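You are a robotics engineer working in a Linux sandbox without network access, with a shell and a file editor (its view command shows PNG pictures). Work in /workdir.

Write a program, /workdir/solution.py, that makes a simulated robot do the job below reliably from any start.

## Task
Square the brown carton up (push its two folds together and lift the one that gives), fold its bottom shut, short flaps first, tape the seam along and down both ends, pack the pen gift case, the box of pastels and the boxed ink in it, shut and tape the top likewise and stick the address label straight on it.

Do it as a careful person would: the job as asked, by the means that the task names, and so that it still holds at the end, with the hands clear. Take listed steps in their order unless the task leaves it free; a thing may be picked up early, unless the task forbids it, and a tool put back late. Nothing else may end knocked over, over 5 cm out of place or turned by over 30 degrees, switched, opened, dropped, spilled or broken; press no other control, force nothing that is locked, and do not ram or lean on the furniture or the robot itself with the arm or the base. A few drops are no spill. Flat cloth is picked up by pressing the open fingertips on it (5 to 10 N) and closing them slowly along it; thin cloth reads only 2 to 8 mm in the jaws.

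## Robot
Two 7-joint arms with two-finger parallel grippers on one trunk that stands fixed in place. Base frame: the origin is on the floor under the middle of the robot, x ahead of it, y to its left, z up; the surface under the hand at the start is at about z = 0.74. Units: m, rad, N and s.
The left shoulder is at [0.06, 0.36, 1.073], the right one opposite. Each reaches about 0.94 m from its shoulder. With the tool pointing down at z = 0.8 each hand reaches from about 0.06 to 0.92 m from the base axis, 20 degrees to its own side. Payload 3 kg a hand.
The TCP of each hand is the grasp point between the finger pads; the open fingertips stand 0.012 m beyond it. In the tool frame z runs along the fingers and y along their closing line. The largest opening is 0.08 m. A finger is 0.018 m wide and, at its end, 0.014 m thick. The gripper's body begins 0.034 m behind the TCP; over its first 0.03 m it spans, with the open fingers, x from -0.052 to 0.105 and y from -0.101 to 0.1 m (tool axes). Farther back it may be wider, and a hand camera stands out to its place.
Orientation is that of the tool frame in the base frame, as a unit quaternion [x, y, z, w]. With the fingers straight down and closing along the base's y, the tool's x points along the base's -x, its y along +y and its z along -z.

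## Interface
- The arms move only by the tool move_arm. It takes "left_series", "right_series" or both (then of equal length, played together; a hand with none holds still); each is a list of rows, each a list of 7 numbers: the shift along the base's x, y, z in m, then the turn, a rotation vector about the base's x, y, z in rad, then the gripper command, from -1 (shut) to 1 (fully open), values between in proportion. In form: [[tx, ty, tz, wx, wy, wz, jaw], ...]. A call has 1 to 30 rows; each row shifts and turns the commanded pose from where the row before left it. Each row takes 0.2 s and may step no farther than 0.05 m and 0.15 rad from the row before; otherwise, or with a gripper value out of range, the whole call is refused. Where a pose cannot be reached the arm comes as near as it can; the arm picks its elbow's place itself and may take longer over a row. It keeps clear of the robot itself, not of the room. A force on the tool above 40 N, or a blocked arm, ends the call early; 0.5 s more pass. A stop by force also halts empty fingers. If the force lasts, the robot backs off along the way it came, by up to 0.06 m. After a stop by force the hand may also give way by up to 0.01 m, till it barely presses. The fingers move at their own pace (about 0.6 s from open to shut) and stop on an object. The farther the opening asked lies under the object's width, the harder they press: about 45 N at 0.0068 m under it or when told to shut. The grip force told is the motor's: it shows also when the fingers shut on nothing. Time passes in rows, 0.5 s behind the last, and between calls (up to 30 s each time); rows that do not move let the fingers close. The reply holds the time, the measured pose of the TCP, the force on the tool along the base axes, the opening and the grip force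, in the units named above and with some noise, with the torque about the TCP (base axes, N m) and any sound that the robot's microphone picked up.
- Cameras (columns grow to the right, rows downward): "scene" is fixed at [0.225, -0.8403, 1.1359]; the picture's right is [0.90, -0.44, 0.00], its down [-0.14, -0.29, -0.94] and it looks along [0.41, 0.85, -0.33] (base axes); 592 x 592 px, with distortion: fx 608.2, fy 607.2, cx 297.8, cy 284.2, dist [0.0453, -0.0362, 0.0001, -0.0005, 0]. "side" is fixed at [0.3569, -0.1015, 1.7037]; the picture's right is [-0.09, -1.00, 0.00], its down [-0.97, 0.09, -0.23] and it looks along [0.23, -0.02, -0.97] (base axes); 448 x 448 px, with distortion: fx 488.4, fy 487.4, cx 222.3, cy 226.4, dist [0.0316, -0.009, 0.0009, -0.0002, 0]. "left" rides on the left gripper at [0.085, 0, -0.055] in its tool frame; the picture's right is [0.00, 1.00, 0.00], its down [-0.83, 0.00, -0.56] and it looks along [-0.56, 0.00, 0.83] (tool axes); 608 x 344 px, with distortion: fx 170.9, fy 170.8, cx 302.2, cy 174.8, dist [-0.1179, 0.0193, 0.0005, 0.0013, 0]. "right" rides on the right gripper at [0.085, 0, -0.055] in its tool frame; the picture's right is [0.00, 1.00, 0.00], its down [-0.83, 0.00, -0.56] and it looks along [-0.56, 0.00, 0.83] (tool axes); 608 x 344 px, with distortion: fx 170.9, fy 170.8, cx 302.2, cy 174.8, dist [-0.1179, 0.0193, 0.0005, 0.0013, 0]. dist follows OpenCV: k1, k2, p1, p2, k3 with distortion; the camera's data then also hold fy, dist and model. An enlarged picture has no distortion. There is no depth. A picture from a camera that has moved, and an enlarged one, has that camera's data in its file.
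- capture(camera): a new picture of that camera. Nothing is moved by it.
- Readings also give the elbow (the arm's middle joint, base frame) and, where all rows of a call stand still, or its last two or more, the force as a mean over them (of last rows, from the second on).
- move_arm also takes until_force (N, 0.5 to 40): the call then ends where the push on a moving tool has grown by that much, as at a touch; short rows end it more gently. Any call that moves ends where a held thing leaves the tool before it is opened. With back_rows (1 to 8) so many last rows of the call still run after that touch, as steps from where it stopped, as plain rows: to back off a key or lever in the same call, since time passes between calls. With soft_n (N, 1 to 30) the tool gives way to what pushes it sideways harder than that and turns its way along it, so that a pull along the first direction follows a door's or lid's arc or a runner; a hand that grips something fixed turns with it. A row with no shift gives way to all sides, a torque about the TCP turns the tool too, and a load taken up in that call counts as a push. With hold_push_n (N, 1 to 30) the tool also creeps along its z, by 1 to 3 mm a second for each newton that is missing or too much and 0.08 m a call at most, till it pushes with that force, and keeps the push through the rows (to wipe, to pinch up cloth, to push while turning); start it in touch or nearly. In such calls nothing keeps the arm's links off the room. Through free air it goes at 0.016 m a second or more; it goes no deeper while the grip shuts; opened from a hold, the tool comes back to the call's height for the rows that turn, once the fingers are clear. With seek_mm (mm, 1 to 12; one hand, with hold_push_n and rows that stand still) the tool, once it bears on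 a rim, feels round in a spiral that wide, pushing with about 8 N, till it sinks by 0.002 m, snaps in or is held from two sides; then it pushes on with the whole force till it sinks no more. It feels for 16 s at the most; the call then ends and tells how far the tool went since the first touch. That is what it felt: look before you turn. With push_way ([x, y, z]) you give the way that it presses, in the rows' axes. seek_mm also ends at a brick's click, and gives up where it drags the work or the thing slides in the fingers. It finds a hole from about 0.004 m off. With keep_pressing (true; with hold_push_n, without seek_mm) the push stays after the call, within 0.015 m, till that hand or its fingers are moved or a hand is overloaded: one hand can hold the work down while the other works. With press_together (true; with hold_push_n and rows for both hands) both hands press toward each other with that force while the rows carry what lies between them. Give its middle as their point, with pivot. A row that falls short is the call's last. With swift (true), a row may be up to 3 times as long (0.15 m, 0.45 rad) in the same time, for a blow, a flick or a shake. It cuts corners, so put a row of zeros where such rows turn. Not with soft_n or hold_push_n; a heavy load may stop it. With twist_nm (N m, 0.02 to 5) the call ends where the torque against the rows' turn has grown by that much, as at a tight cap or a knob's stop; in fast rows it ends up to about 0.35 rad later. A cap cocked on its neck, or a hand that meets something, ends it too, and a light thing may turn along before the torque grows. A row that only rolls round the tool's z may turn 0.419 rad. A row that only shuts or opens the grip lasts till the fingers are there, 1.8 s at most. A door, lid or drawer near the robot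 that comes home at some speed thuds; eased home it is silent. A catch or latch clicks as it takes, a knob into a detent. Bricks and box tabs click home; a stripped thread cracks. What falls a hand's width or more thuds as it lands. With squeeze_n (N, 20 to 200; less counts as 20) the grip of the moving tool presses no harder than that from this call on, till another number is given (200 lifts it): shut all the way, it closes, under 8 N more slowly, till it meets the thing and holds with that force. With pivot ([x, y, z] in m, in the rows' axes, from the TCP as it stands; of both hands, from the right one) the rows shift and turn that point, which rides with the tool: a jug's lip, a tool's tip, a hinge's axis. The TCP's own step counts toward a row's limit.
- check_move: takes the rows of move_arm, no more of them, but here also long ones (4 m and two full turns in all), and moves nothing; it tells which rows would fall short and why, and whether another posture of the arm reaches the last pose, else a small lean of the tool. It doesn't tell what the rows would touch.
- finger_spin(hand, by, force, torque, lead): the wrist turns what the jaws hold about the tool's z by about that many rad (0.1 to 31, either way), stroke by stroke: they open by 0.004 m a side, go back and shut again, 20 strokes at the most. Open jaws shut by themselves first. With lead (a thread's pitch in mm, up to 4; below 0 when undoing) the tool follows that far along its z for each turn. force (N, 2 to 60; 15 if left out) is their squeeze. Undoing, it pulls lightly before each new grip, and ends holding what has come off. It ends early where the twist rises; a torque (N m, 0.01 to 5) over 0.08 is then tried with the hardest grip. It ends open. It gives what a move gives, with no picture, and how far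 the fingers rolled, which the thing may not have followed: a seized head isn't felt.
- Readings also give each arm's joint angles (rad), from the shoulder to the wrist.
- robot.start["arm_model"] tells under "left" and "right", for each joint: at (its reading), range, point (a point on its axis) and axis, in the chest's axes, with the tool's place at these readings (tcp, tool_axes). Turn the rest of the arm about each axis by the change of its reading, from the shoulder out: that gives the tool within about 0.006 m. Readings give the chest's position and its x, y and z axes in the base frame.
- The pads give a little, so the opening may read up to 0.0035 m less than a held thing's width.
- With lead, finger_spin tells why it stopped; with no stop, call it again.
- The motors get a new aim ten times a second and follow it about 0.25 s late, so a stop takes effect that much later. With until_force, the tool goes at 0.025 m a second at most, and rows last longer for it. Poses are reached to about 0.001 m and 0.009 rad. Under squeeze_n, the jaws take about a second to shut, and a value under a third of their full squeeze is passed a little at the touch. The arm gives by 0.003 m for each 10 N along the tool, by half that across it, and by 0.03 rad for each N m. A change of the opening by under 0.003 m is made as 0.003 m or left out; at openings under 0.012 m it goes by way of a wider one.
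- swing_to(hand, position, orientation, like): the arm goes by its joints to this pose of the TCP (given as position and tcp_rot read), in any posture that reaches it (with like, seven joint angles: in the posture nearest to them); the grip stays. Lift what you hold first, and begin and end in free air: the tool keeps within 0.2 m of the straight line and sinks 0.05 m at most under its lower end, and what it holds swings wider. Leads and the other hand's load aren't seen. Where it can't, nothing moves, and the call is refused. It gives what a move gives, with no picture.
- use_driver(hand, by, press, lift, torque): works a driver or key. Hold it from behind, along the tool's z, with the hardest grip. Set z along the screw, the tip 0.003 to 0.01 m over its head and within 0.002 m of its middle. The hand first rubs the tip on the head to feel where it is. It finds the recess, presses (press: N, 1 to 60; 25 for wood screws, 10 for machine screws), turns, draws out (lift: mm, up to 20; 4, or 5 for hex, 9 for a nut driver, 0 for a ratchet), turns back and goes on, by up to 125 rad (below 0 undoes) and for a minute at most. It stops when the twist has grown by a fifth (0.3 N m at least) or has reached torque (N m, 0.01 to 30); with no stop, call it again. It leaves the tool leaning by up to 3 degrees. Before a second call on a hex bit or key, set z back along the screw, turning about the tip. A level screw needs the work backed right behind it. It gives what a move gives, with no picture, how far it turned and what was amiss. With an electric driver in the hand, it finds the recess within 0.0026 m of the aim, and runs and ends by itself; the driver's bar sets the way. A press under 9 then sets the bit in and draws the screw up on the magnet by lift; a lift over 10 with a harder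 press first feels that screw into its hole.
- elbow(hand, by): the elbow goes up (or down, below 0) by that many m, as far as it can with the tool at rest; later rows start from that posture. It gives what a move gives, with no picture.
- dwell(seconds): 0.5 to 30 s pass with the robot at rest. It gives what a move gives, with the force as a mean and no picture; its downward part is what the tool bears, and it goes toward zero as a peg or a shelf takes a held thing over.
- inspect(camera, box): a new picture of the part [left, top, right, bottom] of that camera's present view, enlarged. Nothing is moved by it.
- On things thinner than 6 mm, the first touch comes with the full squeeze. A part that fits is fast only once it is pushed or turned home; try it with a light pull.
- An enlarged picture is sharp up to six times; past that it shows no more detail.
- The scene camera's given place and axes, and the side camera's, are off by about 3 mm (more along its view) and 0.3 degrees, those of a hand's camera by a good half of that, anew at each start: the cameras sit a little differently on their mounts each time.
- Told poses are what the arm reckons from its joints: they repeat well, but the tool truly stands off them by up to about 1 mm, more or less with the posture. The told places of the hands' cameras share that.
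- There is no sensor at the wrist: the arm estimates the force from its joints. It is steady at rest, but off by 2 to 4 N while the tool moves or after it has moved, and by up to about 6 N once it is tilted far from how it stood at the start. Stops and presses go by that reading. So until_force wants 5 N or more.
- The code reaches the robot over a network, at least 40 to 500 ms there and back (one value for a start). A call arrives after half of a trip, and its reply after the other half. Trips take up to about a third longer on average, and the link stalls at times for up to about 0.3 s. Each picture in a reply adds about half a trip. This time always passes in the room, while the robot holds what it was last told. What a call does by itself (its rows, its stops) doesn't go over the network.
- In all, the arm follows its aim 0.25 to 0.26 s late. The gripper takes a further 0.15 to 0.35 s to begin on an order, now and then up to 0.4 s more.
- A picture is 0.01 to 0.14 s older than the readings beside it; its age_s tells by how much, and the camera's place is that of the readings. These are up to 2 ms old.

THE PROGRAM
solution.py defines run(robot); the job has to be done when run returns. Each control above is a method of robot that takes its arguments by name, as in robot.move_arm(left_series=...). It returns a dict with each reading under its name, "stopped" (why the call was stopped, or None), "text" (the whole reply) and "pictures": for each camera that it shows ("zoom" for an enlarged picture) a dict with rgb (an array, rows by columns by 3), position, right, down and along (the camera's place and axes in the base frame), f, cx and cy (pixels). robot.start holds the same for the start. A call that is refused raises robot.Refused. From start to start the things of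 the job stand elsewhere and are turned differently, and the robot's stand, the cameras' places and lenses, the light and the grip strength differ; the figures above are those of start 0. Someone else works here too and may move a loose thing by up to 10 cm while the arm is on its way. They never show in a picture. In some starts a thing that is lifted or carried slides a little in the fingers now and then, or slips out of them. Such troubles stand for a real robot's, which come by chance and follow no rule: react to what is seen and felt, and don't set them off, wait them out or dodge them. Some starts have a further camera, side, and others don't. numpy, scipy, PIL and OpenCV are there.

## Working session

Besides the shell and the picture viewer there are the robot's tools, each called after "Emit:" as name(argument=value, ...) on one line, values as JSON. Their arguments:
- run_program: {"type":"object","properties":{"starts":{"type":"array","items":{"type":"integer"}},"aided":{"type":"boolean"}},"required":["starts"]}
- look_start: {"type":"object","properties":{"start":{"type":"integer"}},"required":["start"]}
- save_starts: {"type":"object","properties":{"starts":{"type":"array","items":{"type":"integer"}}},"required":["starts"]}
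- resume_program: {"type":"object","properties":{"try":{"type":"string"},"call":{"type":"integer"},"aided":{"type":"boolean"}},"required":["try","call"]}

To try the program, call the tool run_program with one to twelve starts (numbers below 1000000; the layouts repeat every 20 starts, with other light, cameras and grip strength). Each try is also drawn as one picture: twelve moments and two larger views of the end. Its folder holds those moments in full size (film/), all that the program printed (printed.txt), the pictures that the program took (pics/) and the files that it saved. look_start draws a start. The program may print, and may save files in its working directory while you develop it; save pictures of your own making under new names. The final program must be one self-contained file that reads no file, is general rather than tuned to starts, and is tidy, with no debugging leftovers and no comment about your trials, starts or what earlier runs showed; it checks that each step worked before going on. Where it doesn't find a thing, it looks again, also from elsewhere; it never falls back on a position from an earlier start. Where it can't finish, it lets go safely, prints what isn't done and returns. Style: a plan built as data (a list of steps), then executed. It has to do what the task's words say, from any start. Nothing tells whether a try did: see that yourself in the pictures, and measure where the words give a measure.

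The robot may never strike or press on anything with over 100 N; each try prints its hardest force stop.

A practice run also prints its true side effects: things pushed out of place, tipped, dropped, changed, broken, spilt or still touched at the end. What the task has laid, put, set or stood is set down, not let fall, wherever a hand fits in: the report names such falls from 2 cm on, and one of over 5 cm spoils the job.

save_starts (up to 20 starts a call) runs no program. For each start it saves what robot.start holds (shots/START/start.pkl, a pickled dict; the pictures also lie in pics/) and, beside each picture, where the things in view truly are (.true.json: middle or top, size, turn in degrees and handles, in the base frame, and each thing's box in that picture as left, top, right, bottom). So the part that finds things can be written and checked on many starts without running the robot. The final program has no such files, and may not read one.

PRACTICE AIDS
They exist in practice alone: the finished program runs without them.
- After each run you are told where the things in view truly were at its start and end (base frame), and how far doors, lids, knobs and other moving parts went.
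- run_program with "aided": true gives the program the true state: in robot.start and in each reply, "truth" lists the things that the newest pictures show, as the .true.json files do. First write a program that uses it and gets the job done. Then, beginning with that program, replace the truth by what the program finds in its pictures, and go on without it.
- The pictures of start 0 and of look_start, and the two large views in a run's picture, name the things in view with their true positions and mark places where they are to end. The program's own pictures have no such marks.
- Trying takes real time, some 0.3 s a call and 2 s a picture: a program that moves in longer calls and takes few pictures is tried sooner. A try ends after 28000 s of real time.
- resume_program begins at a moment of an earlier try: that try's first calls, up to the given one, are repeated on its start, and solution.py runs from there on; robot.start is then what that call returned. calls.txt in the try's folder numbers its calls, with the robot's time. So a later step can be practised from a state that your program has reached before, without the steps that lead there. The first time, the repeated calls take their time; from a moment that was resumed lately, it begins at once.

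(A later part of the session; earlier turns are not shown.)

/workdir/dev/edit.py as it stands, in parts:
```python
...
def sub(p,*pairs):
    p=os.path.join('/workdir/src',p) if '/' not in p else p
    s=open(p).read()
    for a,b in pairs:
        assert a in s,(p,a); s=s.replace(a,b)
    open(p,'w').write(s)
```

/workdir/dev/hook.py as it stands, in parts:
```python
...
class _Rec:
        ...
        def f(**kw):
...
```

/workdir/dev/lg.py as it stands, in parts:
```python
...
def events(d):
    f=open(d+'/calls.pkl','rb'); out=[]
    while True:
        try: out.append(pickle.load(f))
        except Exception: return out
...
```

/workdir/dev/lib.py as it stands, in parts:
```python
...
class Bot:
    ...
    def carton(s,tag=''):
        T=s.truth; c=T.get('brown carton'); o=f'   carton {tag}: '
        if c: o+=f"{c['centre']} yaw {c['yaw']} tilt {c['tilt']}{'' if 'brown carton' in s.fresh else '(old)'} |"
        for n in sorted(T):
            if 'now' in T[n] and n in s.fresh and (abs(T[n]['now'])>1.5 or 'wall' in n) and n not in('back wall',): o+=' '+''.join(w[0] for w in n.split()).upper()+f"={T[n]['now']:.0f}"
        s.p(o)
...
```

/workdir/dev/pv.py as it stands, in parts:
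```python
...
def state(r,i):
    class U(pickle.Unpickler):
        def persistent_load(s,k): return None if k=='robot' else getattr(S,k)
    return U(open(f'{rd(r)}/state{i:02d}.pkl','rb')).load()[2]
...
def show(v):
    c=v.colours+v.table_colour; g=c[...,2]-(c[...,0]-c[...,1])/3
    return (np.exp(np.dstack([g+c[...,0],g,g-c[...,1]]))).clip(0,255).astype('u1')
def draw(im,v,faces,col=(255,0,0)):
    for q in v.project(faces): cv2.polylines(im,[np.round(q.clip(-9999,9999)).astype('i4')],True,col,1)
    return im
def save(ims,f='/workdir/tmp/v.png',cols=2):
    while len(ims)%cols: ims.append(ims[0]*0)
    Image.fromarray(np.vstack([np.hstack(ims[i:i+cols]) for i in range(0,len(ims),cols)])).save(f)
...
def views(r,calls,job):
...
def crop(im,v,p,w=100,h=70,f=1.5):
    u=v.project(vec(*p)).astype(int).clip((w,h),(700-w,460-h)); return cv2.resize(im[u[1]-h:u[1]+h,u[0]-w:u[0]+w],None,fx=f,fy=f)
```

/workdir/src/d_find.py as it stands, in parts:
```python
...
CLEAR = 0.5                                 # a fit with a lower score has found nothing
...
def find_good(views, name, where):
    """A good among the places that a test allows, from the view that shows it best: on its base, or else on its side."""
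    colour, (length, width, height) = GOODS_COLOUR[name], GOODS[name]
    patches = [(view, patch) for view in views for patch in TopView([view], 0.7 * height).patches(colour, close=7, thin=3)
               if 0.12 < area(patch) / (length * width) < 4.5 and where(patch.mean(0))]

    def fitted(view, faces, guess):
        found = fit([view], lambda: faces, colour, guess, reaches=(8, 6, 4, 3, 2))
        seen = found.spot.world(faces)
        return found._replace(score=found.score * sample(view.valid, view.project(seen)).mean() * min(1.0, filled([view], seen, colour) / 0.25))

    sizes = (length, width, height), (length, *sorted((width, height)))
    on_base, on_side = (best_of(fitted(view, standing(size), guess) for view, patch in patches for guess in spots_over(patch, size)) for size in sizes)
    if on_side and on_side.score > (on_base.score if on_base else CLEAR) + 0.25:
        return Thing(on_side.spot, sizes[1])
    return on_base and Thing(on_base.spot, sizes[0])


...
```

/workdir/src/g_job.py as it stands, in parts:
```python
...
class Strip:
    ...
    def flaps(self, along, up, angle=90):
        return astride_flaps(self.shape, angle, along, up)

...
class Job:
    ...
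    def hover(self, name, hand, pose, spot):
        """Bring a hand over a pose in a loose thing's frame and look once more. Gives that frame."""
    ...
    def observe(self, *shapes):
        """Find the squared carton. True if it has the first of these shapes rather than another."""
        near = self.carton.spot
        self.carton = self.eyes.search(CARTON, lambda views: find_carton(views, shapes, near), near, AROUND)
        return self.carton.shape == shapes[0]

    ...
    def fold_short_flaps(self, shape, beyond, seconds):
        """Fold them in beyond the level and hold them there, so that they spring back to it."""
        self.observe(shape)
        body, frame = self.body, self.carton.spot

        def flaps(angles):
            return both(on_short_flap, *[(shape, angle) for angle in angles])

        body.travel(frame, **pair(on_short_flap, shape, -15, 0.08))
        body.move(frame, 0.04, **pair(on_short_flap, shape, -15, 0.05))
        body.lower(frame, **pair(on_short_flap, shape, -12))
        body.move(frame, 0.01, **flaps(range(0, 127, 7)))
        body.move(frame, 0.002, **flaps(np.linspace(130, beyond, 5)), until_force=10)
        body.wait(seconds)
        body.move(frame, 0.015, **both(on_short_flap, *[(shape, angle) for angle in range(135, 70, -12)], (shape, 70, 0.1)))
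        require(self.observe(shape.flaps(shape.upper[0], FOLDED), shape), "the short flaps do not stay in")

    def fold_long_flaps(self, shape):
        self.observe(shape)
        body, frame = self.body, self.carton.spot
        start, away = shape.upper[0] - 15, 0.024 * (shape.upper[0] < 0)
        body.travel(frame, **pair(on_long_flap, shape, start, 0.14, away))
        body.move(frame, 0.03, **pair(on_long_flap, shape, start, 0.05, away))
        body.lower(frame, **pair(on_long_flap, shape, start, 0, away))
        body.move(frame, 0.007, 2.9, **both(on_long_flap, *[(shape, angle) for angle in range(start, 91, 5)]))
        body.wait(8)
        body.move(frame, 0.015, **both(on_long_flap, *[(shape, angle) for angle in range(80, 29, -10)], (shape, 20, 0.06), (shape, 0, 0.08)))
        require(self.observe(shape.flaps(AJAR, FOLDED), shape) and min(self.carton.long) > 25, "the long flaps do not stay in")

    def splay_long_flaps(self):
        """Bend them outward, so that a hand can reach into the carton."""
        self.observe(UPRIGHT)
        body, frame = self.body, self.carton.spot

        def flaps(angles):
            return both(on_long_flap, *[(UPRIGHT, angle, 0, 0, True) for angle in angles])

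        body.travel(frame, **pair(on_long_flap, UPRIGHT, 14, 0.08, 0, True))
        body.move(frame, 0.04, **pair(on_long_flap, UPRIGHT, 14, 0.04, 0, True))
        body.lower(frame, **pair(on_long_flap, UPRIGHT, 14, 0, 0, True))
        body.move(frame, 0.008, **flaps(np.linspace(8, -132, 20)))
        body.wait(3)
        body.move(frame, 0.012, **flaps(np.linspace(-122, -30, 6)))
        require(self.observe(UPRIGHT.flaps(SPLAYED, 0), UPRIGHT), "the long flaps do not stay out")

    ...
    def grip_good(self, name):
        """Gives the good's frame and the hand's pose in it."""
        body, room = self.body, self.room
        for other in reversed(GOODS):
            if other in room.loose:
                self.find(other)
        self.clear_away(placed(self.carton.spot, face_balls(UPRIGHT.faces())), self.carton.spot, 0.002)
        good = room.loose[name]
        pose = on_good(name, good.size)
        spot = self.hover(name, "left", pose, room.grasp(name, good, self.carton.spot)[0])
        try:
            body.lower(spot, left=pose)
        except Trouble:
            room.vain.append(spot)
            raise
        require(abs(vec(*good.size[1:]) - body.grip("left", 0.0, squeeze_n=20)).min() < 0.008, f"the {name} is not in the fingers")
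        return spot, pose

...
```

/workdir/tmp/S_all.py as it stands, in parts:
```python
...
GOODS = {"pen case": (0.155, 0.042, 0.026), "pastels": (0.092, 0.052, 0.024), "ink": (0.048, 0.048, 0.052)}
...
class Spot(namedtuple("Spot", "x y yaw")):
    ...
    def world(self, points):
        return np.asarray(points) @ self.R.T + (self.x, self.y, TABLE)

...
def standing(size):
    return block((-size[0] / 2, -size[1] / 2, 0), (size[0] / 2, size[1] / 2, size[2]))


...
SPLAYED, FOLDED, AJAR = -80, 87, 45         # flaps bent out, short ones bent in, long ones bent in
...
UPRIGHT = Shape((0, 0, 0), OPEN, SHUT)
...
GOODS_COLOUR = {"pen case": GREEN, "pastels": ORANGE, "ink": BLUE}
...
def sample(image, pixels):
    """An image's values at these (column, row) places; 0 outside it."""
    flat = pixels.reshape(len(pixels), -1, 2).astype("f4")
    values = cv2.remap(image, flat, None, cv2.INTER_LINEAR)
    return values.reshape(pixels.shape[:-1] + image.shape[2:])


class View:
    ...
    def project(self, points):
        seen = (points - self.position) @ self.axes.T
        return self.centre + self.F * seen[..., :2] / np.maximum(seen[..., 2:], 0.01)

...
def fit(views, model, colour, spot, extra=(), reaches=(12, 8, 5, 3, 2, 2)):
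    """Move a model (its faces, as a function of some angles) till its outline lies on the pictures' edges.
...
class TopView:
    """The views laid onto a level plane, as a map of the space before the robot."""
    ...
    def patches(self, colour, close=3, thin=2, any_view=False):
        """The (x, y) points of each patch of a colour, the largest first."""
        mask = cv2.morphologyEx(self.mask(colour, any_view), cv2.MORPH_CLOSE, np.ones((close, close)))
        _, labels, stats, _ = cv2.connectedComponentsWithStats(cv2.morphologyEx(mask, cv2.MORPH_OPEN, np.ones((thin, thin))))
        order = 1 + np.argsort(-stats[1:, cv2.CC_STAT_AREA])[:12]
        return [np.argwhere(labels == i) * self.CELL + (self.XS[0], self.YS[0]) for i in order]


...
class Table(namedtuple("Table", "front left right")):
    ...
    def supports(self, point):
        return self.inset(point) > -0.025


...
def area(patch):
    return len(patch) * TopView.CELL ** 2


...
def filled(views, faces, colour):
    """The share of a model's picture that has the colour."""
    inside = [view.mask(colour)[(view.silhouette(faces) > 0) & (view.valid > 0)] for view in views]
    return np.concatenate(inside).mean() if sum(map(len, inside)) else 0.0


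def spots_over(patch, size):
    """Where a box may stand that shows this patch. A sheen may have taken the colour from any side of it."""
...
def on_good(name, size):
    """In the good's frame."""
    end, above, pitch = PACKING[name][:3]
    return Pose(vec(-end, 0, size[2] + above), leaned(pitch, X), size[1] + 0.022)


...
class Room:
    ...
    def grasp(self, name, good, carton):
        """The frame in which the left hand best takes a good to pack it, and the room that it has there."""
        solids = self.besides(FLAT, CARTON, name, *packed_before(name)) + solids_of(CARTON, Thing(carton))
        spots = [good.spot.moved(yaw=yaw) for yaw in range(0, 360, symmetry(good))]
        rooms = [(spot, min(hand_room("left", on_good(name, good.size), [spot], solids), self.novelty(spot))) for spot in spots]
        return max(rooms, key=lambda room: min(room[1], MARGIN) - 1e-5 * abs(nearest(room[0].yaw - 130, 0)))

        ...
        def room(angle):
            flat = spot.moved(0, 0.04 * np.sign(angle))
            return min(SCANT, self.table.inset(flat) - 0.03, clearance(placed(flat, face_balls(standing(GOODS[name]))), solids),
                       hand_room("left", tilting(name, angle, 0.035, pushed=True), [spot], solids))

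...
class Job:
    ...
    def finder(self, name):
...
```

```bash
cd /workdir && python dev/lg.py 114_start33 380 400 | cut -c1-170 | grep -v "rise:"; python dev/lg.py 127_start68 168 195 | cut -c1-170 | grep -v "rise:"; python dev/lg.py 140_start175 -e | grep -B6 -A10 "trouble" | cut -c1-200;  python dev/lg.py 140_start179 90 112 | cut -c1-220
```

```text
== /workdir/runs/114_start33
380 [837] hover:1213<take_gun |R 620,-693,849 F1,0,-1
   381 hover tape gun (.562,-.701,7.4)
382 [838] take_gun:1432<tape |R 622,-693,810 F2,-1,-1
383 [840] take_gun:1433<tape |R 622,-693,769 F0,0,0
384 [843] take_gun:1434<tape |R 622,-693,769 F0,0,0 o22.1/34
385 [844] take_gun:1435<tape |R 622,-693,788 F2,-1,-5 o22.1/34
386 [846] take_gun:1436<tape |R 622,-693,837 F2,-1,-1 o0.0/26 STOP row 4 (right hand): the held thing left the 
## 386 [846] trouble ('tape the top', 'stopped in row 4 (right hand): the held thing left the tool; the commanded pose is now the measured one')
388 [848] back_off:1610 |R 622,-693,837 F2,0,-2
389 [850] back_off:1612 |L 420,250,1120 F0,-1,-1 |R 613,-694,877 F2,0,-1
392 [858] travel:558<observe |L 478,-108,1111 F0,-1,0 |R 477,-429,1110 F1,0,-1
   394 observe True (.477,-.269,214.4) (90.2,(36.1,39.5))
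395 [862] travel:558<find |L 420,248,1079 F0,-2,0 |R 532,-692,1000 F1,-1,-1
   396 find tape gun ((.560,-.691,4.0),None)
397 [865] travel:558<travel_alone |L 420,250,1080 F1,-2,0 |R 620,-687,1000 F2,0,0
398 [866] hover:1213<take_gun |R 620,-687,849 F2,0,1
   399 hover tape gun (.561,-.691,3.9)
400 [868] take_gun:1432<tape |R 621,-687,809 F0,0,0
== /workdir/runs/127_start68
168 [347] travel:577<travel_alone |L 420,250,1080 F0,0,1 |R 672,-691,1000 F0,1,0
169 [348] hover:1433<take_gun |R 672,-690,848 F-2,-2,-2
   170 hover tape gun (.614,-.703,12.5)
171 [352] take_gun:1682<tape |R 672,-691,769 F-1,0,-1
172 [355] take_gun:1683<tape |R 672,-690,769 F-1,0,0 o22.1/31
173 [357] take_gun:1685<tape |R 672,-690,789 F0,0,-2 o22.1/31
174 [358] take_gun:1686<tape |R 671,-690,869 F-1,0,-5 o22.1/31
175 [361] take_gun:1687<tape |R 553,-698,982 F0,1,0 o0.0/24 STOP row 9 (right hand): the held thing left the 
## 175 [361] trouble ('tape the bottom', 'stopped in row 9 (right hand): the held thing left the tool; the commanded pose is now the measured one')
177 [362] back_off:1846 |R 553,-698,982 F1,1,-1
178 [364] back_off:1848 |L 420,250,1119 F-2,0,-2 |R 543,-700,1021 F0,-1,0
181 [371] travel:577<observe |L 480,-120,1111 F-1,0,0 |R 480,-442,1111 F0,0,-1
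   183 observe True (.480,-.281,214.0) (88.0,(89.7,94.1))
   183 is_taped  False
   183 observe True (.480,-.281,213.8) (87.7,(49.4,47.7))
184 [376] travel:577<find |L 420,249,1079 F-1,-1,0 |R 581,-687,1000 F0,1,0
186 [378] travel:577<find |L 420,250,1079 F-1,-1,0 |R 613,-778,1000 F0,-2,0
188 [380] travel:577<find |L 420,250,1080 F-1,1,0 |R 682,-818,1000 F-1,0,1
191 [384] travel:577<find |L 420,250,1080 F-1,-1,1 |R 542,-727,1080 F0,1,0
193 [386] travel:577<find |L 420,251,1080 F-2,-1,1 |R 582,-608,1000 F0,-2,2
   297 observe True (.469,-.302,216.0) (90.0,(-78.6,-77.3))
   299 find ink ((.521,-.015,171.0),(.048,.048,.052))
   301 find pastels ((.494,.087,130.5),(.092,.052,.024))
   303 find pen case ((.390,.054,100.6),(.155,.042,.026))
   303 clearing  []
   306 hover pen case (.388,.064,99.8)
## 307 [603] trouble ('pack the pen case', "something is in the hand's way")
   314 observe True (.468,-.302,216.3) (89.6,(-78.3,-77.5))
   316 find ink ((.520,-.015,173.5),(.048,.048,.052))
   318 find pastels ((.494,.087,131.7),(.092,.052,.024))
   320 find pen case ((.354,.019,98.7),(.155,.042,.026))
   320 clearing  []
   323 hover pen case (.351,.029,99.1)
## 336 [657] step (13, 'pack the pastels')
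   336 observe True (.471,-.303,215.6) (89.4,(-77.6,-77.5))
   338 find ink ((.520,-.014,171.9),(.048,.048,.052))
   340 find pastels ((.494,.087,131.1),(.092,.052,.024))
== /workdir/runs/140_start179
90 [179] raise_walls:1582<square_up |R 485,-437,901 F-2,1,-1
91 [182] raise_walls:1583<square_up |R 484,-538,981 F1,2,-1
92 [183] rise:559<travel |L 494,8,1110 F0,0,0 |R 483,-538,1110 F-1,1,0
93 [187] travel:577<observe |L 487,-148,1110 F1,0,0 |R 487,-470,1109 F1,3,-1
   95 observe True (.486,-.315,269.3) (91.5,(-.224,-4.4))
## 95 [187] step (3, 'stand it bottom up')
   95 observe False (.486,-.315,269.3) (91.5,(-.148,-4.5))
96 [190] travel:577<swing |L 480,-51,1080 F0,1,0 |R 480,-490,1081 F-1,3,0
## 96 [190] refused ('swing_to', [('swing', 596), ('take_posture', 585), ('turn_between_hands', 1606), ('quarter_turn', 1623)], 'it found no way there; nothing moved')
## 96 [190] trouble ('stand it bottom up', 'it found no way there; nothing moved')
98 [191] back_off:1857 |L 480,-51,1120 F0,-1,1 |R 479,-490,1121 F-1,2,1
99 [196] swing:593<take_posture |L 480,-49,1080 F1,0,2 |R 479,-490,1081 F-3,2,2
100 [200] swing:596<take_posture swing_to |L 480,-50,1080 F0,0,1
101 [203] swing:596<take_posture swing_to |R 480,-490,1080 F1,2,-4
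102 [205] travel:577<observe |L 486,-154,1110 F1,0,2 |R 486,-474,1110 F1,3,-2
   104 observe False (.485,-.314,269.2) (91.7,(-.850,-3.9))
105 [207] travel:577<swing |L 480,-50,1080 F0,0,1 |R 480,-491,1080 F-2,3,-1
106 [211] swing:596<take_posture swing_to |L 480,-50,1081 F1,-1,3
107 [214] swing:596<take_posture swing_to |R 480,-491,1080 F-2,3,0
108 [216] turn_between_hands:1607<quarter_turn |L 488,-135,1040 F0,-1,3 |R 483,-492,1040 F-3,4,1
109 [218] turn_between_hands:1608<quarter_turn |L 472,-176,866 F1,0,2 |R 468,-451,865 F-1,3,2
110 [219] turn_between_hands:1609<quarter_turn |L 472,-181,846 F0,0,4 |R 468,-445,846 F-2,2,0
111 [221] turn_between_hands:1610<quarter_turn |L 474,-192,845 F0,1,4 |R 468,-434,846 F-1,2,2 STOP row 8 (left hand): F changed by as much as w
112 [222] turn_between_hands:1612<quarter_turn |L 472,-193,845 F1,6,2 |R 468,-435,846 F-3,-3,4
```

```bash
cd /workdir && python - <<'E'
import sys; sys.path.insert(0,'dev')
from edit import sub
sub('src/g_job.py',
('''so that they spring back to it."""
        self.observe(shape)
''','''so that they spring back to it."""
        folded = shape.flaps(shape.upper[0], FOLDED)
        self.observe(shape, folded)
'''),
('''self.observe(shape.flaps(shape.upper[0], FOLDED), shape)''','''self.observe(folded, shape)'''),
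('''    def fold_long_flaps(self, shape):
        self.observe(shape)
''','''    def fold_long_flaps(self, shape):
        self.observe(shape, shape.flaps(0, FOLDED))
'''),
('''        self.observe(UPRIGHT)
''','''        self.observe(UPRIGHT, UPRIGHT.flaps(SPLAYED, 0))
'''))
E
python dev/ft.py 2>&1 | tail -15; dev/go snap=2; rm -rf tmp/src_ctx17; cp -r src tmp/src_ctx17
```

```text
TypeError: Table.supports() takes 2 positional arguments but 3 were given
"""

The above exception was the direct cause of the following exception:

Traceback (most recent call last):
  File "/workdir/dev/ft.py", line 40, in <module>
    R=sum(Pool(8).map(one,sorted(int(d.split('/')[-1]) for d in glob.glob('/workdir/shots/*'))),[]); ims=[]
          ~~~~~~~~~~~^^^^^^^^^^^^^^^^^^^^^^^^^^^^^^^^^^^^^^^^^^^^^^^^^^^^^^^^^^^^^^^^^^^^^^^^^^
TypeError: Table.supports() takes 2 positional arguments but 3 were given
```

```bash
cd /workdir && cat > tmp/t28.py <<'E'
import sys; sys.path.insert(0,"dev")
from pv import *
from multiprocessing import Pool
def one(d):
    r=d.split('/')[-1]; job=state(r,1); out=[]; tot=0
    for k,n,x in lg.events(d):
        if k in('find','hover') and x['args'][0] in GOODS:
            name=x['args'][0]; f=job.finder(name)(views(r,[n],job)); tot+=1
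            if not f or f.size!=GOODS[name]: out.append((n,k,name,f and f.size))
    return r,tot,out
if __name__=='__main__':
    for o in Pool(2).imap(one,sorted(sum((glob.glob(f'/workdir/runs/{r}_*') for r in sys.argv[1:]),[]))): print(*o)
E
timeout 560 python tmp/t28.py 140 128
```

```text
128_start68 18 []
128_start81 9 []
128_start82 14 []
128_start83 14 []
128_start84 12 []
128_start85 14 []
128_start86 16 []
128_start89 12 []
128_start93 18 []
128_start97 14 []
128_start98 16 []
128_start99 19 []
140_start160 14 []
140_start161 14 []
140_start162 14 []
140_start163 22 [(307, 'find', 'pen case', (0.155, 0.026, 0.042)), (310, 'hover', 'pen case', None), (366, 'hover', 'ink', None)]
140_start167 14 []
140_start170 19 []
140_start171 16 []
140_start172 14 []
140_start174 18 []
140_start175 18 []
140_start176 4 []
140_start179 16 [(42, 'find', 'pen case', (0.155, 0.026, 0.042))]
```

```bash
cd /workdir && python dev/lg.py 140_start179 -e | sed -n 1,22p | cut -c1-250; python - <<'E'
import sys; sys.path.insert(0,"dev")
from pv import *
ims=[]
for r,n,name in (('140_start179',42,'pen case'),('140_start163',310,'pen case'),('140_start163',366,'ink')):
    job=state(r,1); v=views(r,[n],job)[0]; l,w,h=GOODS[name]; col=GOODS_COLOUR[name]
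    ps=[p for p in TopView([v],0.7*h).patches(col,close=7,thin=3) if job.room.table.supports(p.mean(0))]; print([round(area(p)/l/w,2) for p in ps])
    for size in ((l,w,h),(l,h,w)):
        fs=[fit([v],lambda: standing(size),col,g,reaches=(8,6,4,3,2)) for g in spots_over(ps[0],size)]
        f=max(fs,key=lambda f:f.score); seen=f.spot.world(standing(size)); print(n,size,np.round(f.spot,3),round(f.score,2),sample(v.valid,v.project(seen)).mean(),filled([v],seen,col))
        ims.append(crop(draw(show(v),v,seen),v,f.spot.world([0,0,0.02]),120,70,1.7))
save(ims,cols=2)
E
```

```text
== /workdir/runs/140_start179
## 0 [0] step (0, 'look over the table')
## 10 [12] step (1, 'make room')
   12 find pen case ((.421,.047,96.5),(.155,.042,.026))
   14 find pastels ((.517,.016,65.5),(.092,.052,.024))
   16 find ink ((.654,-.064,19.5),(.048,.048,.052))
   18 find tape gun ((.483,-.621,23.1),None)
   18 working_spot  (.486,-.280,215)
   18 squaring_spot  (.486,-.095,-90)
   18 clearing  [('tape gun', '(.483,-.621,23.1)', '(.543,-.641,-1.9)', 'right', True), ('pen case', '(.421,.047,96.5)', '(.421,.047,71.5)', 'left', True), ('pastels', '(.517,.016,65.5)', '(.517,.036,65.5)', 'left', True)]
   21 hover tape gun (.483,-.623,22.9)
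   30 find tape gun ((.545,-.644,-1.367),None)
   33 hover pen case (.420,.046,96.3)
   42 find pen case ((.423,.047,71.2),(.155,.042,.026))
   45 hover pastels (.517,.018,65.4)
   54 find pastels ((.520,.035,66.3),(.092,.052,.024))
## 54 [93] step (2, 'square the carton up')
   58 find flat carton ((.544,-.310,236.6),None)
   69 find flat carton ((.488,-.270,269.0),None)
   95 observe True (.486,-.315,269.3) (91.5,(-.224,-4.4))
## 95 [187] step (3, 'stand it bottom up')
   95 observe False (.486,-.315,269.3) (91.5,(-.148,-4.5))
[1.25]
42 (0.155, 0.042, 0.026) [4.2300e-01 4.7000e-02 7.1211e+01] 0.67 1.0 0.78114086
42 (0.155, 0.026, 0.042) [4.1600e-01 5.1000e-02 7.1258e+01] 0.92 1.0 0.8163017
[0.81]
310 (0.155, 0.042, 0.026) [ 2.62000e-01 -2.50000e-02  1.70462e+02] 0.41 1.0 0.19198401
310 (0.155, 0.026, 0.042) [3.3800e-01 2.9000e-02 7.7423e+01] 0.96 0.75 0.82564056
[0.5]
366 (0.048, 0.048, 0.052) [5.4600e-01 2.4000e-02 9.1115e+01] 0.4 1.0 0.34768778
366 (0.048, 0.052, 0.048) [5.460e-01 2.300e-02 9.162e+01] 0.39 1.0 0.34356123
```

View /workdir/tmp/v.png

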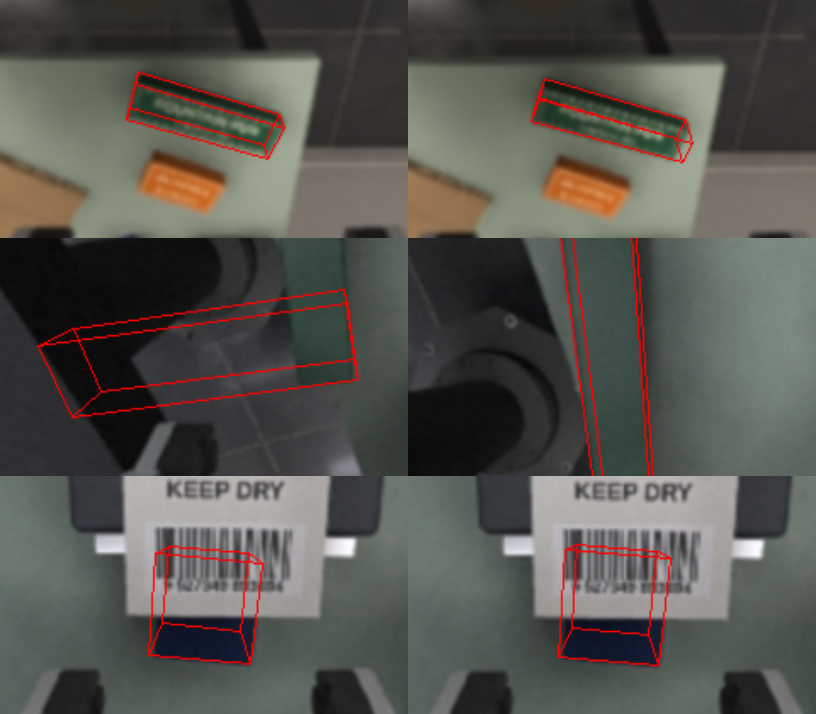

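```bash
cd /workdir && python - <<'E'
import sys; sys.path.insert(0,'dev')
from edit import sub
sub('src/d_find.py',
('''on_side.score > (on_base.score if on_base else CLEAR) + 0.25:''','''on_side.score > (on_base.score + 0.35 if on_base else 0.7):'''))
sub('src/g_job.py',
('''        pose = on_good(name, good.size)
        spot = self.hover(name, "left", pose, room.grasp(name, good, self.carton.spot)[0])
''','''        spot = self.hover(name, "left", on_good(name, good.size), room.grasp(name, good, self.carton.spot)[0])
        pose = on_good(name, room.loose[name].size)
'''))
E
dev/go snap=2; rm -rf tmp/src_ctx17; cp -r src tmp/src_ctx17
```

```text
(no output)
```

Emit:
run_program(starts=[164,165,166,168,169,173,177,178,180,183,194,196])

```text
start 164: the program ran to its end; ended at 1278 s after 527 calls; force stops 0; side effects: none; picture: runs/145_start164/film.png
truly, at the start (base frame, m): brown carton middle [0.422, -0.186, 0.742], turned -80.0 degrees; pen gift case middle [0.399, 0.021, 0.753], turned -98.0 degrees; brown carton inside top [0.38, -0.194, 0.813], turned -80.0 degrees; box of pastels middle [0.507, 0.076, 0.752], turned -27.0 degrees; boxed ink middle [0.508, -0.016, 0.766], turned -173.0 degrees; address label middle [0.667, 0.051, 0.815], turned -112.0 degrees; brown carton back top flap middle [0.528, -0.31, 0.751], turned to 0.0 degrees (shut 90.0, open 0.0); brown carton back wall middle [0.446, -0.324, 0.751], turned to 178.0 degrees (shut 90.0, open 0.0); brown carton right top flap middle [0.531, -0.345, 0.744], turned to -0.0 degrees (shut 90.0, open 0.0); carton leaflet middle [0.739, -0.288, 0.873], turned -88.0 degrees; brown carton right wall middle [0.452, -0.359, 0.744], turned to 2.0 degrees (shut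 90.0, open 0.0); brown carton front top flap middle [0.504, -0.172, 0.742], turned to 0.0 degrees (shut 90.0, open 0.0); brown carton back bottom flap middle [0.363, -0.339, 0.751], turned to 0.0 degrees (shut 90.0, open 0.0); brown carton right bottom flap middle [0.373, -0.373, 0.744], turned to -0.0 degrees (shut 90.0, open 0.0); brown carton left top flap middle [0.494, -0.138, 0.748], turned to 0.0 degrees (shut 90.0, open 0.0); label feeder middle [0.691, 0.041, 0.777], turned -112.0 degrees
truly, at the end (base frame, m): brown carton middle [0.45, -0.238, 0.79], turned 27.0 degrees; pen gift case middle [0.485, -0.335, 0.76], turned 39.0 degrees; brown carton inside top [0.483, -0.302, 0.748], turned 27.0 degrees; box of pastels middle [0.453, -0.294, 0.758], turned 38.0 degrees; boxed ink middle [0.477, -0.286, 0.798], turned -63.0 degrees; address label middle [0.476, -0.277, 0.84], turned -62.0 degrees; brown carton left top flap middle [0.421, -0.333, 0.834], turned to 90.0 degrees (shut 90.0, open 0.0); brown carton back top flap middle [0.503, -0.333, 0.838], turned to 90.3 degrees (shut 90.0, open 0.0); brown carton left wall middle [0.39, -0.351, 0.79], turned to 88.6 degrees (shut 90.0, open 0.0); brown carton back wall middle [0.519, -0.364, 0.79], turned to 91.4 degrees (shut 90.0, open 0.0); blue tape gun middle [0.607, -0.583, 0.769], turned 0.0 degrees; brown carton front top flap middle [0.467, -0.27, 0.838], turned to 90.3 degrees (shut 90.0, open 0.0); brown carton right top flap middle [0.548, -0.269, 0.834], turned to 90.0 degrees (shut 90.0, open 0.0); brown carton left bottom flap middle [0.421, -0.333, 0.745], turned to 89.7 degrees (shut 90.0, open 0.0); brown carton back bottom flap middle [0.503, -0.333, 0.742], turned to 90.0 degrees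 (shut 90.0, open 0.0); brown carton front bottom flap middle [0.467, -0.27, 0.742], turned to 90.0 degrees (shut 90.0, open 0.0)
truly, parts that move: brown carton back top flap turns from 90 (shut) to 0 (open) degrees: 0 at the start, -134.8 to 90.3 on the way, 90.3 at the end; brown carton back wall turns from 90 (shut) to 0 (open) degrees: 178 at the start, 45 to 178 on the way, 91.4 at the end; brown carton right top flap turns from 90 (shut) to 0 (open) degrees: -0 at the start, -0 to 145.1 on the way, 90 at the end; brown carton right wall turns from 90 (shut) to 0 (open) degrees: 2 at the start, 2 to 135 on the way, 88.6 at the end; brown carton front top flap turns from 90 (shut) to 0 (open) degrees: 0 at the start, -135.8 to 90.3 on the way, 90.3 at the end; brown carton back bottom flap turns from 90 (shut) to 0 (open) degrees: 0 at the start, -0.3 to 90.5 on the way, 90 at the end; brown carton right bottom flap turns from 90 (shut) to 0 (open) degrees: -0 at the start, -0 to 163.8 on the way, 89.7 at the end; brown carton left top flap turns from 90 (shut) to 0 (open) degrees: 0 at the start, -0.6 to 146.4 on the way, 90 at the end
legs [[59], [54]]
legs [[], [94]]
Done.

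start 165: the program ran to its end; ended at 1019 s after 503 calls; force stops 0; side effects: none; picture: runs/145_start165/film.png
truly, at the start (base frame, m): brown carton middle [0.465, -0.072, 0.742], turned -88.0 degrees; pen gift case middle [0.317, 0.183, 0.753], turned -91.0 degrees; brown carton inside top [0.423, -0.073, 0.813], turned -88.0 degrees; box of pastels middle [0.425, 0.191, 0.752], turned 80.0 degrees; boxed ink middle [0.478, 0.093, 0.766], turned -159.0 degrees; address label middle [0.592, 0.165, 0.815], turned -56.0 degrees; label feeder middle [0.613, 0.18, 0.777], turned -56.0 degrees; brown carton back wall middle [0.469, -0.212, 0.751], turned to 178.0 degrees (shut 90.0, open 0.0); brown carton back top flap middle [0.553, -0.209, 0.751], turned to 0.0 degrees (shut 90.0, open 0.0); brown carton back bottom flap middle [0.385, -0.214, 0.751], turned to 0.0 degrees (shut 90.0, open 0.0); brown carton front top flap middle [0.548, -0.069, 0.742], turned to 0.0 degrees (shut 90.0, open 0.0); brown carton right bottom flap middle [0.39, -0.249, 0.744], turned to -0.0 degrees (shut 90.0, open 0.0); brown carton left top flap middle [0.544, -0.034, 0.748], turned to 0.0 degrees (shut 90.0, open 0.0); brown carton left wall middle [0.464, -0.037, 0.748], turned to 2.0 degrees (shut 90.0, open 0.0); carton leaflet middle [0.784, -0.177, 0.873], turned -88.0 degrees; blue tape gun middle [0.497, -0.409, 0.769], turned 18.0 degrees
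truly, at the end (base frame, m): brown carton middle [0.424, -0.152, 0.79], turned 39.0 degrees; pen gift case middle [0.487, -0.231, 0.76], turned 50.0 degrees; brown carton inside top [0.469, -0.207, 0.748], turned 39.0 degrees; box of pastels middle [0.436, -0.209, 0.758], turned 49.0 degrees; boxed ink middle [0.462, -0.192, 0.798], turned -141.0 degrees; address label middle [0.457, -0.189, 0.84], turned -50.0 degrees; label feeder middle [0.613, 0.18, 0.777], turned -56.0 degrees; blue tape gun middle [0.501, -0.401, 0.769], turned 19.0 degrees; brown carton left top flap middle [0.414, -0.252, 0.834], turned to 90.0 degrees (shut 90.0, open 0.0); green picture leaf middle [0.635, -0.672, 0.756], turned 0.0 degrees; brown carton left wall middle [0.387, -0.274, 0.79], turned to 89.5 degrees (shut 90.0, open 0.0); brown carton back top flap middle [0.493, -0.235, 0.838], turned to 90.3 degrees (shut 90.0, open 0.0); brown carton back wall middle [0.515, -0.262, 0.79], turned to 90.5 degrees (shut 90.0, open 0.0); yellow picture leaf middle [0.635, -0.752, 0.756], turned 0.0 degrees; long leaf rest middle [0.635, -0.752, 0.747], turned -90.0 degrees
truly, parts that move: brown carton back wall turns from 90 (shut) to 0 (open) degrees: 178 at the start, 45 to 178 on the way, 90.5 at the end; brown carton back top flap turns from 90 (shut) to 0 (open) degrees: 0 at the start, -136 to 90.4 on the way, 90.3 at the end; brown carton back bottom flap turns from 90 (shut) to 0 (open) degrees: 0 at the start, -0.2 to 90.3 on the way, 90 at the end; brown carton front top flap turns from 90 (shut) to 0 (open) degrees: 0 at the start, -135.7 to 90.3 on the way, 90.3 at the end; brown carton right bottom flap turns from 90 (shut) to 0 (open) degrees: -0 at the start, -0 to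 160 on the way, 89.7 at the end; brown carton left top flap turns from 90 (shut) to 0 (open) degrees: 0 at the start, -0.3 to 147.8 on the way, 90 at the end; brown carton left wall turns from 90 (shut) to 0 (open) degrees: 2 at the start, 2 to 135 on the way, 89.5 at the end; brown carton left bottom flap turns from 90 (shut) to 0 (open) degrees: 0 at the start, 0 to 158 on the way, 89.7 at the end
legs [[59], [60]]
legs [[], []]
Done.

start 166: the program ran to its end; ended at 1115 s after 522 calls; force stops 1, the hardest at 40 N; side effects: none; picture: runs/145_start166/film.png
truly, at the start (base frame, m): brown carton middle [0.614, -0.208, 0.742], turned -105.0 degrees; pen gift case middle [0.483, 0.102, 0.753], turned 59.0 degrees; brown carton inside top [0.574, -0.197, 0.813], turned -105.0 degrees; box of pastels middle [0.601, 0.02, 0.752], turned -100.0 degrees; boxed ink middle [0.462, -0.033, 0.766], turned -167.0 degrees; address label middle [0.692, 0.083, 0.815], turned -94.0 degrees; label feeder middle [0.718, 0.081, 0.777], turned -94.0 degrees; brown carton back bottom flap middle [0.496, -0.32, 0.751], turned to 0.0 degrees (shut 90.0, open 0.0); brown carton front bottom flap middle [0.533, -0.186, 0.742], turned to 0.0 degrees (shut 90.0, open 0.0); brown carton left bottom flap middle [0.547, -0.153, 0.748], turned to 0.0 degrees (shut 90.0, open 0.0); brown carton back wall middle [0.577, -0.343, 0.751], turned to 178.0 degrees (shut 90.0, open 0.0); brown carton left wall middle [0.624, -0.174, 0.748], turned to 2.0 degrees (shut 90.0, open 0.0); brown carton back top flap middle [0.658, -0.365, 0.751], turned to 0.0 degrees (shut 90.0, open 0.0); brown carton front top flap middle [0.695, -0.23, 0.742], turned to 0.0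 degrees (shut 90.0, open 0.0); brown carton left top flap middle [0.701, -0.195, 0.748], turned to 0.0 degrees (shut 90.0, open 0.0)
truly, at the end (base frame, m): brown carton middle [0.487, -0.155, 0.79], turned 34.0 degrees; pen gift case middle [0.535, -0.248, 0.76], turned -133.0 degrees; brown carton inside top [0.527, -0.215, 0.748], turned 34.0 degrees; box of pastels middle [0.494, -0.212, 0.758], turned -135.0 degrees; boxed ink middle [0.519, -0.202, 0.798], turned -56.0 degrees; address label middle [0.516, -0.194, 0.84], turned -56.0 degrees; brown carton left top flap middle [0.469, -0.254, 0.834], turned to 90.0 degrees (shut 90.0, open 0.0); brown carton left wall middle [0.439, -0.274, 0.79], turned to 89.3 degrees (shut 90.0, open 0.0); brown carton back top flap middle [0.549, -0.244, 0.838], turned to 90.3 degrees (shut 90.0, open 0.0); brown carton back wall middle [0.569, -0.273, 0.79], turned to 90.7 degrees (shut 90.0, open 0.0); blue tape gun middle [0.71, -0.548, 0.769], turned -3.0 degrees
truly, parts that move: brown carton back bottom flap turns from 90 (shut) to 0 (open) degrees: 0 at the start, 0 to 90.4 on the way, 90 at the end; brown carton front bottom flap turns from 90 (shut) to 0 (open) degrees: 0 at the start, 0 to 90.4 on the way, 90 at the end; brown carton left bottom flap turns from 90 (shut) to 0 (open) degrees: 0 at the start, 0 to 156.4 on the way, 89.7 at the end; brown carton back wall turns from 90 (shut) to 0 (open) degrees: 178 at the start, 45 to 178 on the way, 90.7 at the end; brown carton left wall turns from 90 (shut) to 0 (open) degrees: 2 at the start, 2 to 135 on the way, 89.3 at the end; brown carton back top flap turns from 90 (shut) to 0 (open) degrees: 0 at the start, -134.7 to 90.3 on the way, 90.3 at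 the end; brown carton front top flap turns from 90 (shut) to 0 (open) degrees: 0 at the start, -136.9 to 90.3 on the way, 90.3 at the end; brown carton left top flap turns from 90 (shut) to 0 (open) degrees: 0 at the start, -2.1 to 147.7 on the way, 90 at the end
legs [[58], [59]]
legs [[], []]
Done.

start 168: the program ran to its end; ended at 1309 s after 577 calls; force stops 0; side effects: none; picture: runs/145_start168/film.png
truly, at the start (base frame, m): brown carton middle [0.458, -0.239, 0.742], turned -46.0 degrees; pen gift case middle [0.364, -0.022, 0.753], turned -94.0 degrees; brown carton inside top [0.428, -0.268, 0.813], turned -46.0 degrees; box of pastels middle [0.491, 0.041, 0.752], turned 95.0 degrees; boxed ink middle [0.459, -0.058, 0.766], turned 24.0 degrees; address label middle [0.612, 0.059, 0.815], turned -87.0 degrees; label feeder middle [0.638, 0.061, 0.777], turned -87.0 degrees; brown carton left top flap middle [0.491, -0.158, 0.748], turned to 0.0 degrees (shut 90.0, open 0.0); brown carton back bottom flap middle [0.496, -0.397, 0.751], turned to 0.0 degrees (shut 90.0, open 0.0); brown carton right bottom flap middle [0.523, -0.42, 0.744], turned to -0.0 degrees (shut 90.0, open 0.0); brown carton front top flap middle [0.518, -0.18, 0.742], turned to 0.0 degrees (shut 90.0, open 0.0); blue tape gun middle [0.539, -0.566, 0.769], turned 12.0 degrees; brown carton back wall middle [0.556, -0.339, 0.751], turned to 178.0 degrees (shut 90.0, open 0.0); brown carton right wall middle [0.581, -0.364, 0.744], turned to 2.0 degrees (shut 90.0, open 0.0); brown carton left wall middle [0.434, -0.213, 0.748], turned to 2.0 degrees (shut 90.0, open 0.0); brown carton front bottom flap middle [0.398, -0.297, 0.742], turned to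 0.0 degrees (shut 90.0, open 0.0)
truly, at the end (base frame, m): brown carton middle [0.454, -0.21, 0.79], turned 35.0 degrees; pen gift case middle [0.503, -0.302, 0.76], turned 46.0 degrees; brown carton inside top [0.495, -0.269, 0.748], turned 35.0 degrees; box of pastels middle [0.462, -0.267, 0.758], turned -132.0 degrees; boxed ink middle [0.487, -0.253, 0.798], turned 124.0 degrees; address label middle [0.487, -0.251, 0.84], turned -54.0 degrees; blue tape gun middle [0.554, -0.56, 0.769], turned 12.0 degrees; brown carton left top flap middle [0.437, -0.309, 0.834], turned to 90.0 degrees (shut 90.0, open 0.0); brown carton back top flap middle [0.516, -0.298, 0.838], turned to 90.3 degrees (shut 90.0, open 0.0); brown carton left wall middle [0.408, -0.329, 0.79], turned to 89.7 degrees (shut 90.0, open 0.0); brown carton back wall middle [0.537, -0.328, 0.79], turned to 90.3 degrees (shut 90.0, open 0.0); brown carton front top flap middle [0.475, -0.239, 0.838], turned to 90.3 degrees (shut 90.0, open 0.0); brown carton left bottom flap middle [0.437, -0.309, 0.745], turned to 89.7 degrees (shut 90.0, open 0.0); label feeder middle [0.638, 0.061, 0.777], turned -87.0 degrees; brown carton right top flap middle [0.554, -0.228, 0.834], turned to 90.0 degrees (shut 90.0, open 0.0); brown carton back bottom flap middle [0.516, -0.298, 0.742], turned to 90.0 degrees (shut 90.0, open 0.0)
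truly, parts that move: brown carton left top flap turns from 90 (shut) to 0 (open) degrees: 0 at the start, -2.5 to 147.7 on the way, 90 at the end; brown carton back bottom flap turns from 90 (shut) to 0 (open) degrees: 0 at the start, -0.1 to 90.3 on the way, 90 at the end; brown carton right bottom flap turns from 90 (shut) to 0 (open) degrees: -0 at the start, -0 to 157.8 on the way, 89.7 at the end; brown carton front top flap turns from 90 (shut) to 0 (open) degrees: 0 at the start, -137.3 to 90.3 on the way, 90.3 at the end; brown carton back wall turns from 90 (shut) to 0 (open) degrees: 178 at the start, 45 to 178 on the way, 90.3 at the end; brown carton right wall turns from 90 (shut) to 0 (open) degrees: 2 at the start, 2 to 135 on the way, 89.7 at the end; brown carton left wall turns from 90 (shut) to 0 (open) degrees: 2 at the start, 2 to 135 on the way, 89.7 at the end; brown carton front bottom flap turns from 90 (shut) to 0 (open) degrees: 0 at the start, 0 to 90.3 on the way, 90 at the end
make room: the pastels did not slide along
legs [[64], [66]]
legs [[], []]
Done.

start 169: the program ran to its end; ended at 1068 s after 501 calls; force stops 0; side effects: none; picture: runs/145_start169/film.png
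truly, at the start (base frame, m): brown carton middle [0.54, -0.17, 0.742], turned -90.0 degrees; pen gift case middle [0.45, 0.075, 0.753], turned -93.0 degrees; brown carton inside top [0.498, -0.17, 0.813], turned -90.0 degrees; box of pastels middle [0.563, 0.166, 0.752], turned -178.0 degrees; boxed ink middle [0.54, 0.01, 0.766], turned -84.0 degrees; address label middle [0.66, 0.1, 0.815], turned -90.0 degrees; brown carton back top flap middle [0.624, -0.31, 0.751], turned to 0.0 degrees (shut 90.0, open 0.0); brown carton back wall middle [0.54, -0.31, 0.751], turned to 178.0 degrees (shut 90.0, open 0.0); brown carton front top flap middle [0.624, -0.17, 0.742], turned to 0.0 degrees (shut 90.0, open 0.0); brown carton left top flap middle [0.62, -0.135, 0.748], turned to 0.0 degrees (shut 90.0, open 0.0); brown carton left wall middle [0.54, -0.135, 0.748], turned to 2.0 degrees (shut 90.0, open 0.0); brown carton back bottom flap middle [0.456, -0.31, 0.751], turned to 0.0 degrees (shut 90.0, open 0.0); carton leaflet middle [0.884, -0.24, 0.873], turned -90.0 degrees; brown carton front bottom flap middle [0.456, -0.17, 0.742], turned to 0.0 degrees (shut 90.0, open 0.0); brown carton left bottom flap middle [0.46, -0.135, 0.748], turned to 0.0 degrees (shut 90.0, open 0.0); label feeder middle [0.686, 0.1, 0.777], turned -90.0 degrees
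truly, at the end (base frame, m): brown carton middle [0.438, -0.2, 0.79], turned 39.0 degrees; pen gift case middle [0.492, -0.29, 0.76], turned 50.0 degrees; brown carton inside top [0.483, -0.256, 0.748], turned 39.0 degrees; box of pastels middle [0.453, -0.254, 0.758], turned -129.0 degrees; boxed ink middle [0.475, -0.243, 0.798], turned 40.0 degrees; address label middle [0.475, -0.234, 0.84], turned -51.0 degrees; brown carton left top flap middle [0.429, -0.3, 0.834], turned to 90.6 degrees (shut 90.0, open 0.0); blue tape gun middle [0.583, -0.559, 0.769], turned 10.0 degrees; brown carton left wall middle [0.402, -0.323, 0.79], turned to 89.2 degrees (shut 90.0, open 0.0); brown carton back top flap middle [0.508, -0.283, 0.838], turned to 90.3 degrees (shut 90.0, open 0.0); brown carton back wall middle [0.53, -0.31, 0.79], turned to 90.8 degrees (shut 90.0, open 0.0); brown carton front top flap middle [0.461, -0.228, 0.838], turned to 90.4 degrees (shut 90.0, open 0.0); brown carton left bottom flap middle [0.429, -0.3, 0.745], turned to 89.7 degrees (shut 90.0, open 0.0); label feeder middle [0.686, 0.1, 0.777], turned -90.0 degrees; brown carton right top flap middle [0.54, -0.211, 0.834], turned to 90.4 degrees (shut 90.0, open 0.0); brown carton back bottom flap middle [0.508, -0.283, 0.742], turned to 90.0 degrees (shut 90.0, open 0.0)
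truly, parts that move: brown carton back top flap turns from 90 (shut) to 0 (open) degrees: 0 at the start, -134.1 to 90.4 on the way, 90.3 at the end; brown carton back wall turns from 90 (shut) to 0 (open) degrees: 178 at the start, 45 to 178 on the way, 90.8 at the end; brown carton front top flap turns from 90 (shut) to 0 (open) degrees: 0 at the start, -137.4 to 90.4 on the way, 90.4 at the end; brown carton left top flap turns from 90 (shut) to 0 (open) degrees: 0 at the start, -2.6 to 147.9 on the way, 90.6 at the end; brown carton left wall turns from 90 (shut) to 0 (open) degrees: 2 at the start, 2 to 135 on the way, 89.2 at the end; brown carton back bottom flap turns from 90 (shut) to 0 (open) degrees: 0 at the start, -0.1 to 90.4 on the way, 90 at the end; brown carton front bottom flap turns from 90 (shut) to 0 (open) degrees: 0 at the start, 0 to 90.4 on the way, 90 at the end; brown carton left bottom flap turns from 90 (shut) to 0 (open) degrees: 0 at the start, 0 to 157.1 on the way, 89.7 at the end
legs [[62], [60]]
legs [[], []]
Done.

start 173: the program ran to its end; ended at 1174 s after 545 calls; force stops 0; side effects: none; picture: runs/145_start173/film.png
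truly, at the start (base frame, m): brown carton middle [0.525, -0.314, 0.742], turned -65.0 degrees; pen gift case middle [0.425, -0.044, 0.753], turned -80.0 degrees; brown carton inside top [0.487, -0.331, 0.813], turned -65.0 degrees; box of pastels middle [0.574, -0.042, 0.752], turned 88.0 degrees; boxed ink middle [0.659, -0.128, 0.766], turned -26.0 degrees; address label middle [0.673, 0.021, 0.815], turned -101.0 degrees; brown carton back bottom flap middle [0.507, -0.476, 0.751], turned to 0.0 degrees (shut 90.0, open 0.0); brown carton front bottom flap middle [0.449, -0.349, 0.742], turned to 0.0 degrees (shut 90.0, open 0.0); brown carton left bottom flap middle [0.438, -0.315, 0.748], turned to 0.0 degrees (shut 90.0, open 0.0); brown carton back wall middle [0.583, -0.441, 0.751], turned to 178.0 degrees (shut 90.0, open 0.0); brown carton right bottom flap middle [0.525, -0.506, 0.744], turned to -0.0 degrees (shut 90.0, open 0.0); brown carton left wall middle [0.511, -0.282, 0.748], turned to 2.0 degrees (shut 90.0, open 0.0); brown carton right wall middle [0.598, -0.473, 0.744], turned to 2.0 degrees (shut 90.0, open 0.0); label feeder middle [0.698, 0.016, 0.777], turned -101.0 degrees; brown carton back top flap middle [0.66, -0.406, 0.751], turned to 0.0 degrees (shut 90.0, open 0.0); brown carton front top flap middle [0.602, -0.279, 0.742], turned to 0.0 degrees (shut 90.0, open 0.0)
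truly, at the end (base frame, m): brown carton middle [0.456, -0.204, 0.79], turned 34.0 degrees; pen gift case middle [0.518, -0.283, 0.76], turned 46.0 degrees; brown carton inside top [0.496, -0.264, 0.748], turned 34.0 degrees; box of pastels middle [0.461, -0.262, 0.759], turned -132.0 degrees; boxed ink middle [0.488, -0.25, 0.798], turned 124.0 degrees; address label middle [0.487, -0.245, 0.84], turned -56.0 degrees; brown carton left top flap middle [0.437, -0.303, 0.834], turned to 90.0 degrees (shut 90.0, open 0.0); blue tape gun middle [0.558, -0.655, 0.769], turned 7.0 degrees; brown carton back top flap middle [0.517, -0.293, 0.838], turned to 90.3 degrees (shut 90.0, open 0.0); brown carton left wall middle [0.407, -0.323, 0.79], turned to 89.4 degrees (shut 90.0, open 0.0); brown carton back wall middle [0.537, -0.323, 0.79], turned to 90.6 degrees (shut 90.0, open 0.0); brown carton front top flap middle [0.476, -0.234, 0.838], turned to 90.3 degrees (shut 90.0, open 0.0); brown carton left bottom flap middle [0.437, -0.303, 0.745], turned to 89.7 degrees (shut 90.0, open 0.0); brown carton right top flap middle [0.556, -0.225, 0.834], turned to 90.0 degrees (shut 90.0, open 0.0); brown carton back bottom flap middle [0.517, -0.293, 0.742], turned to 90.0 degrees (shut 90.0, open 0.0)
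truly, parts that move: brown carton back bottom flap turns from 90 (shut) to 0 (open) degrees: 0 at the start, 0 to 90.4 on the way, 90 at the end; brown carton front bottom flap turns from 90 (shut) to 0 (open) degrees: 0 at the start, 0 to 90.4 on the way, 90 at the end; brown carton left bottom flap turns from 90 (shut) to 0 (open) degrees: 0 at the start, 0 to 160.2 on the way, 89.7 at the end; brown carton back wall turns from 90 (shut) to 0 (open) degrees: 178 at the start, 45 to 178 on the way, 90.6 at the end; brown carton right bottom flap turns from 90 (shut) to 0 (open) degrees: -0 at the start, -0 to 160 on the way, 89.7 at the end; brown carton left wall turns from 90 (shut) to 0 (open) degrees: 2 at the start, 2 to 135 on the way, 89.4 at the end; brown carton right wall turns from 90 (shut) to 0 (open) degrees: 2 at the start, 2 to 135 on the way, 89.4 at the end; brown carton back top flap turns from 90 (shut) to 0 (open) degrees: 0 at the start, -136 to 90.3 on the way, 90.3 at the end
legs [[61], [60]]
legs [[], []]
Done.

start 177: the program ran to its end; ended at 1159 s after 553 calls; force stops 1, the hardest at 40 N; side effects: none; picture: runs/145_start177/film.png
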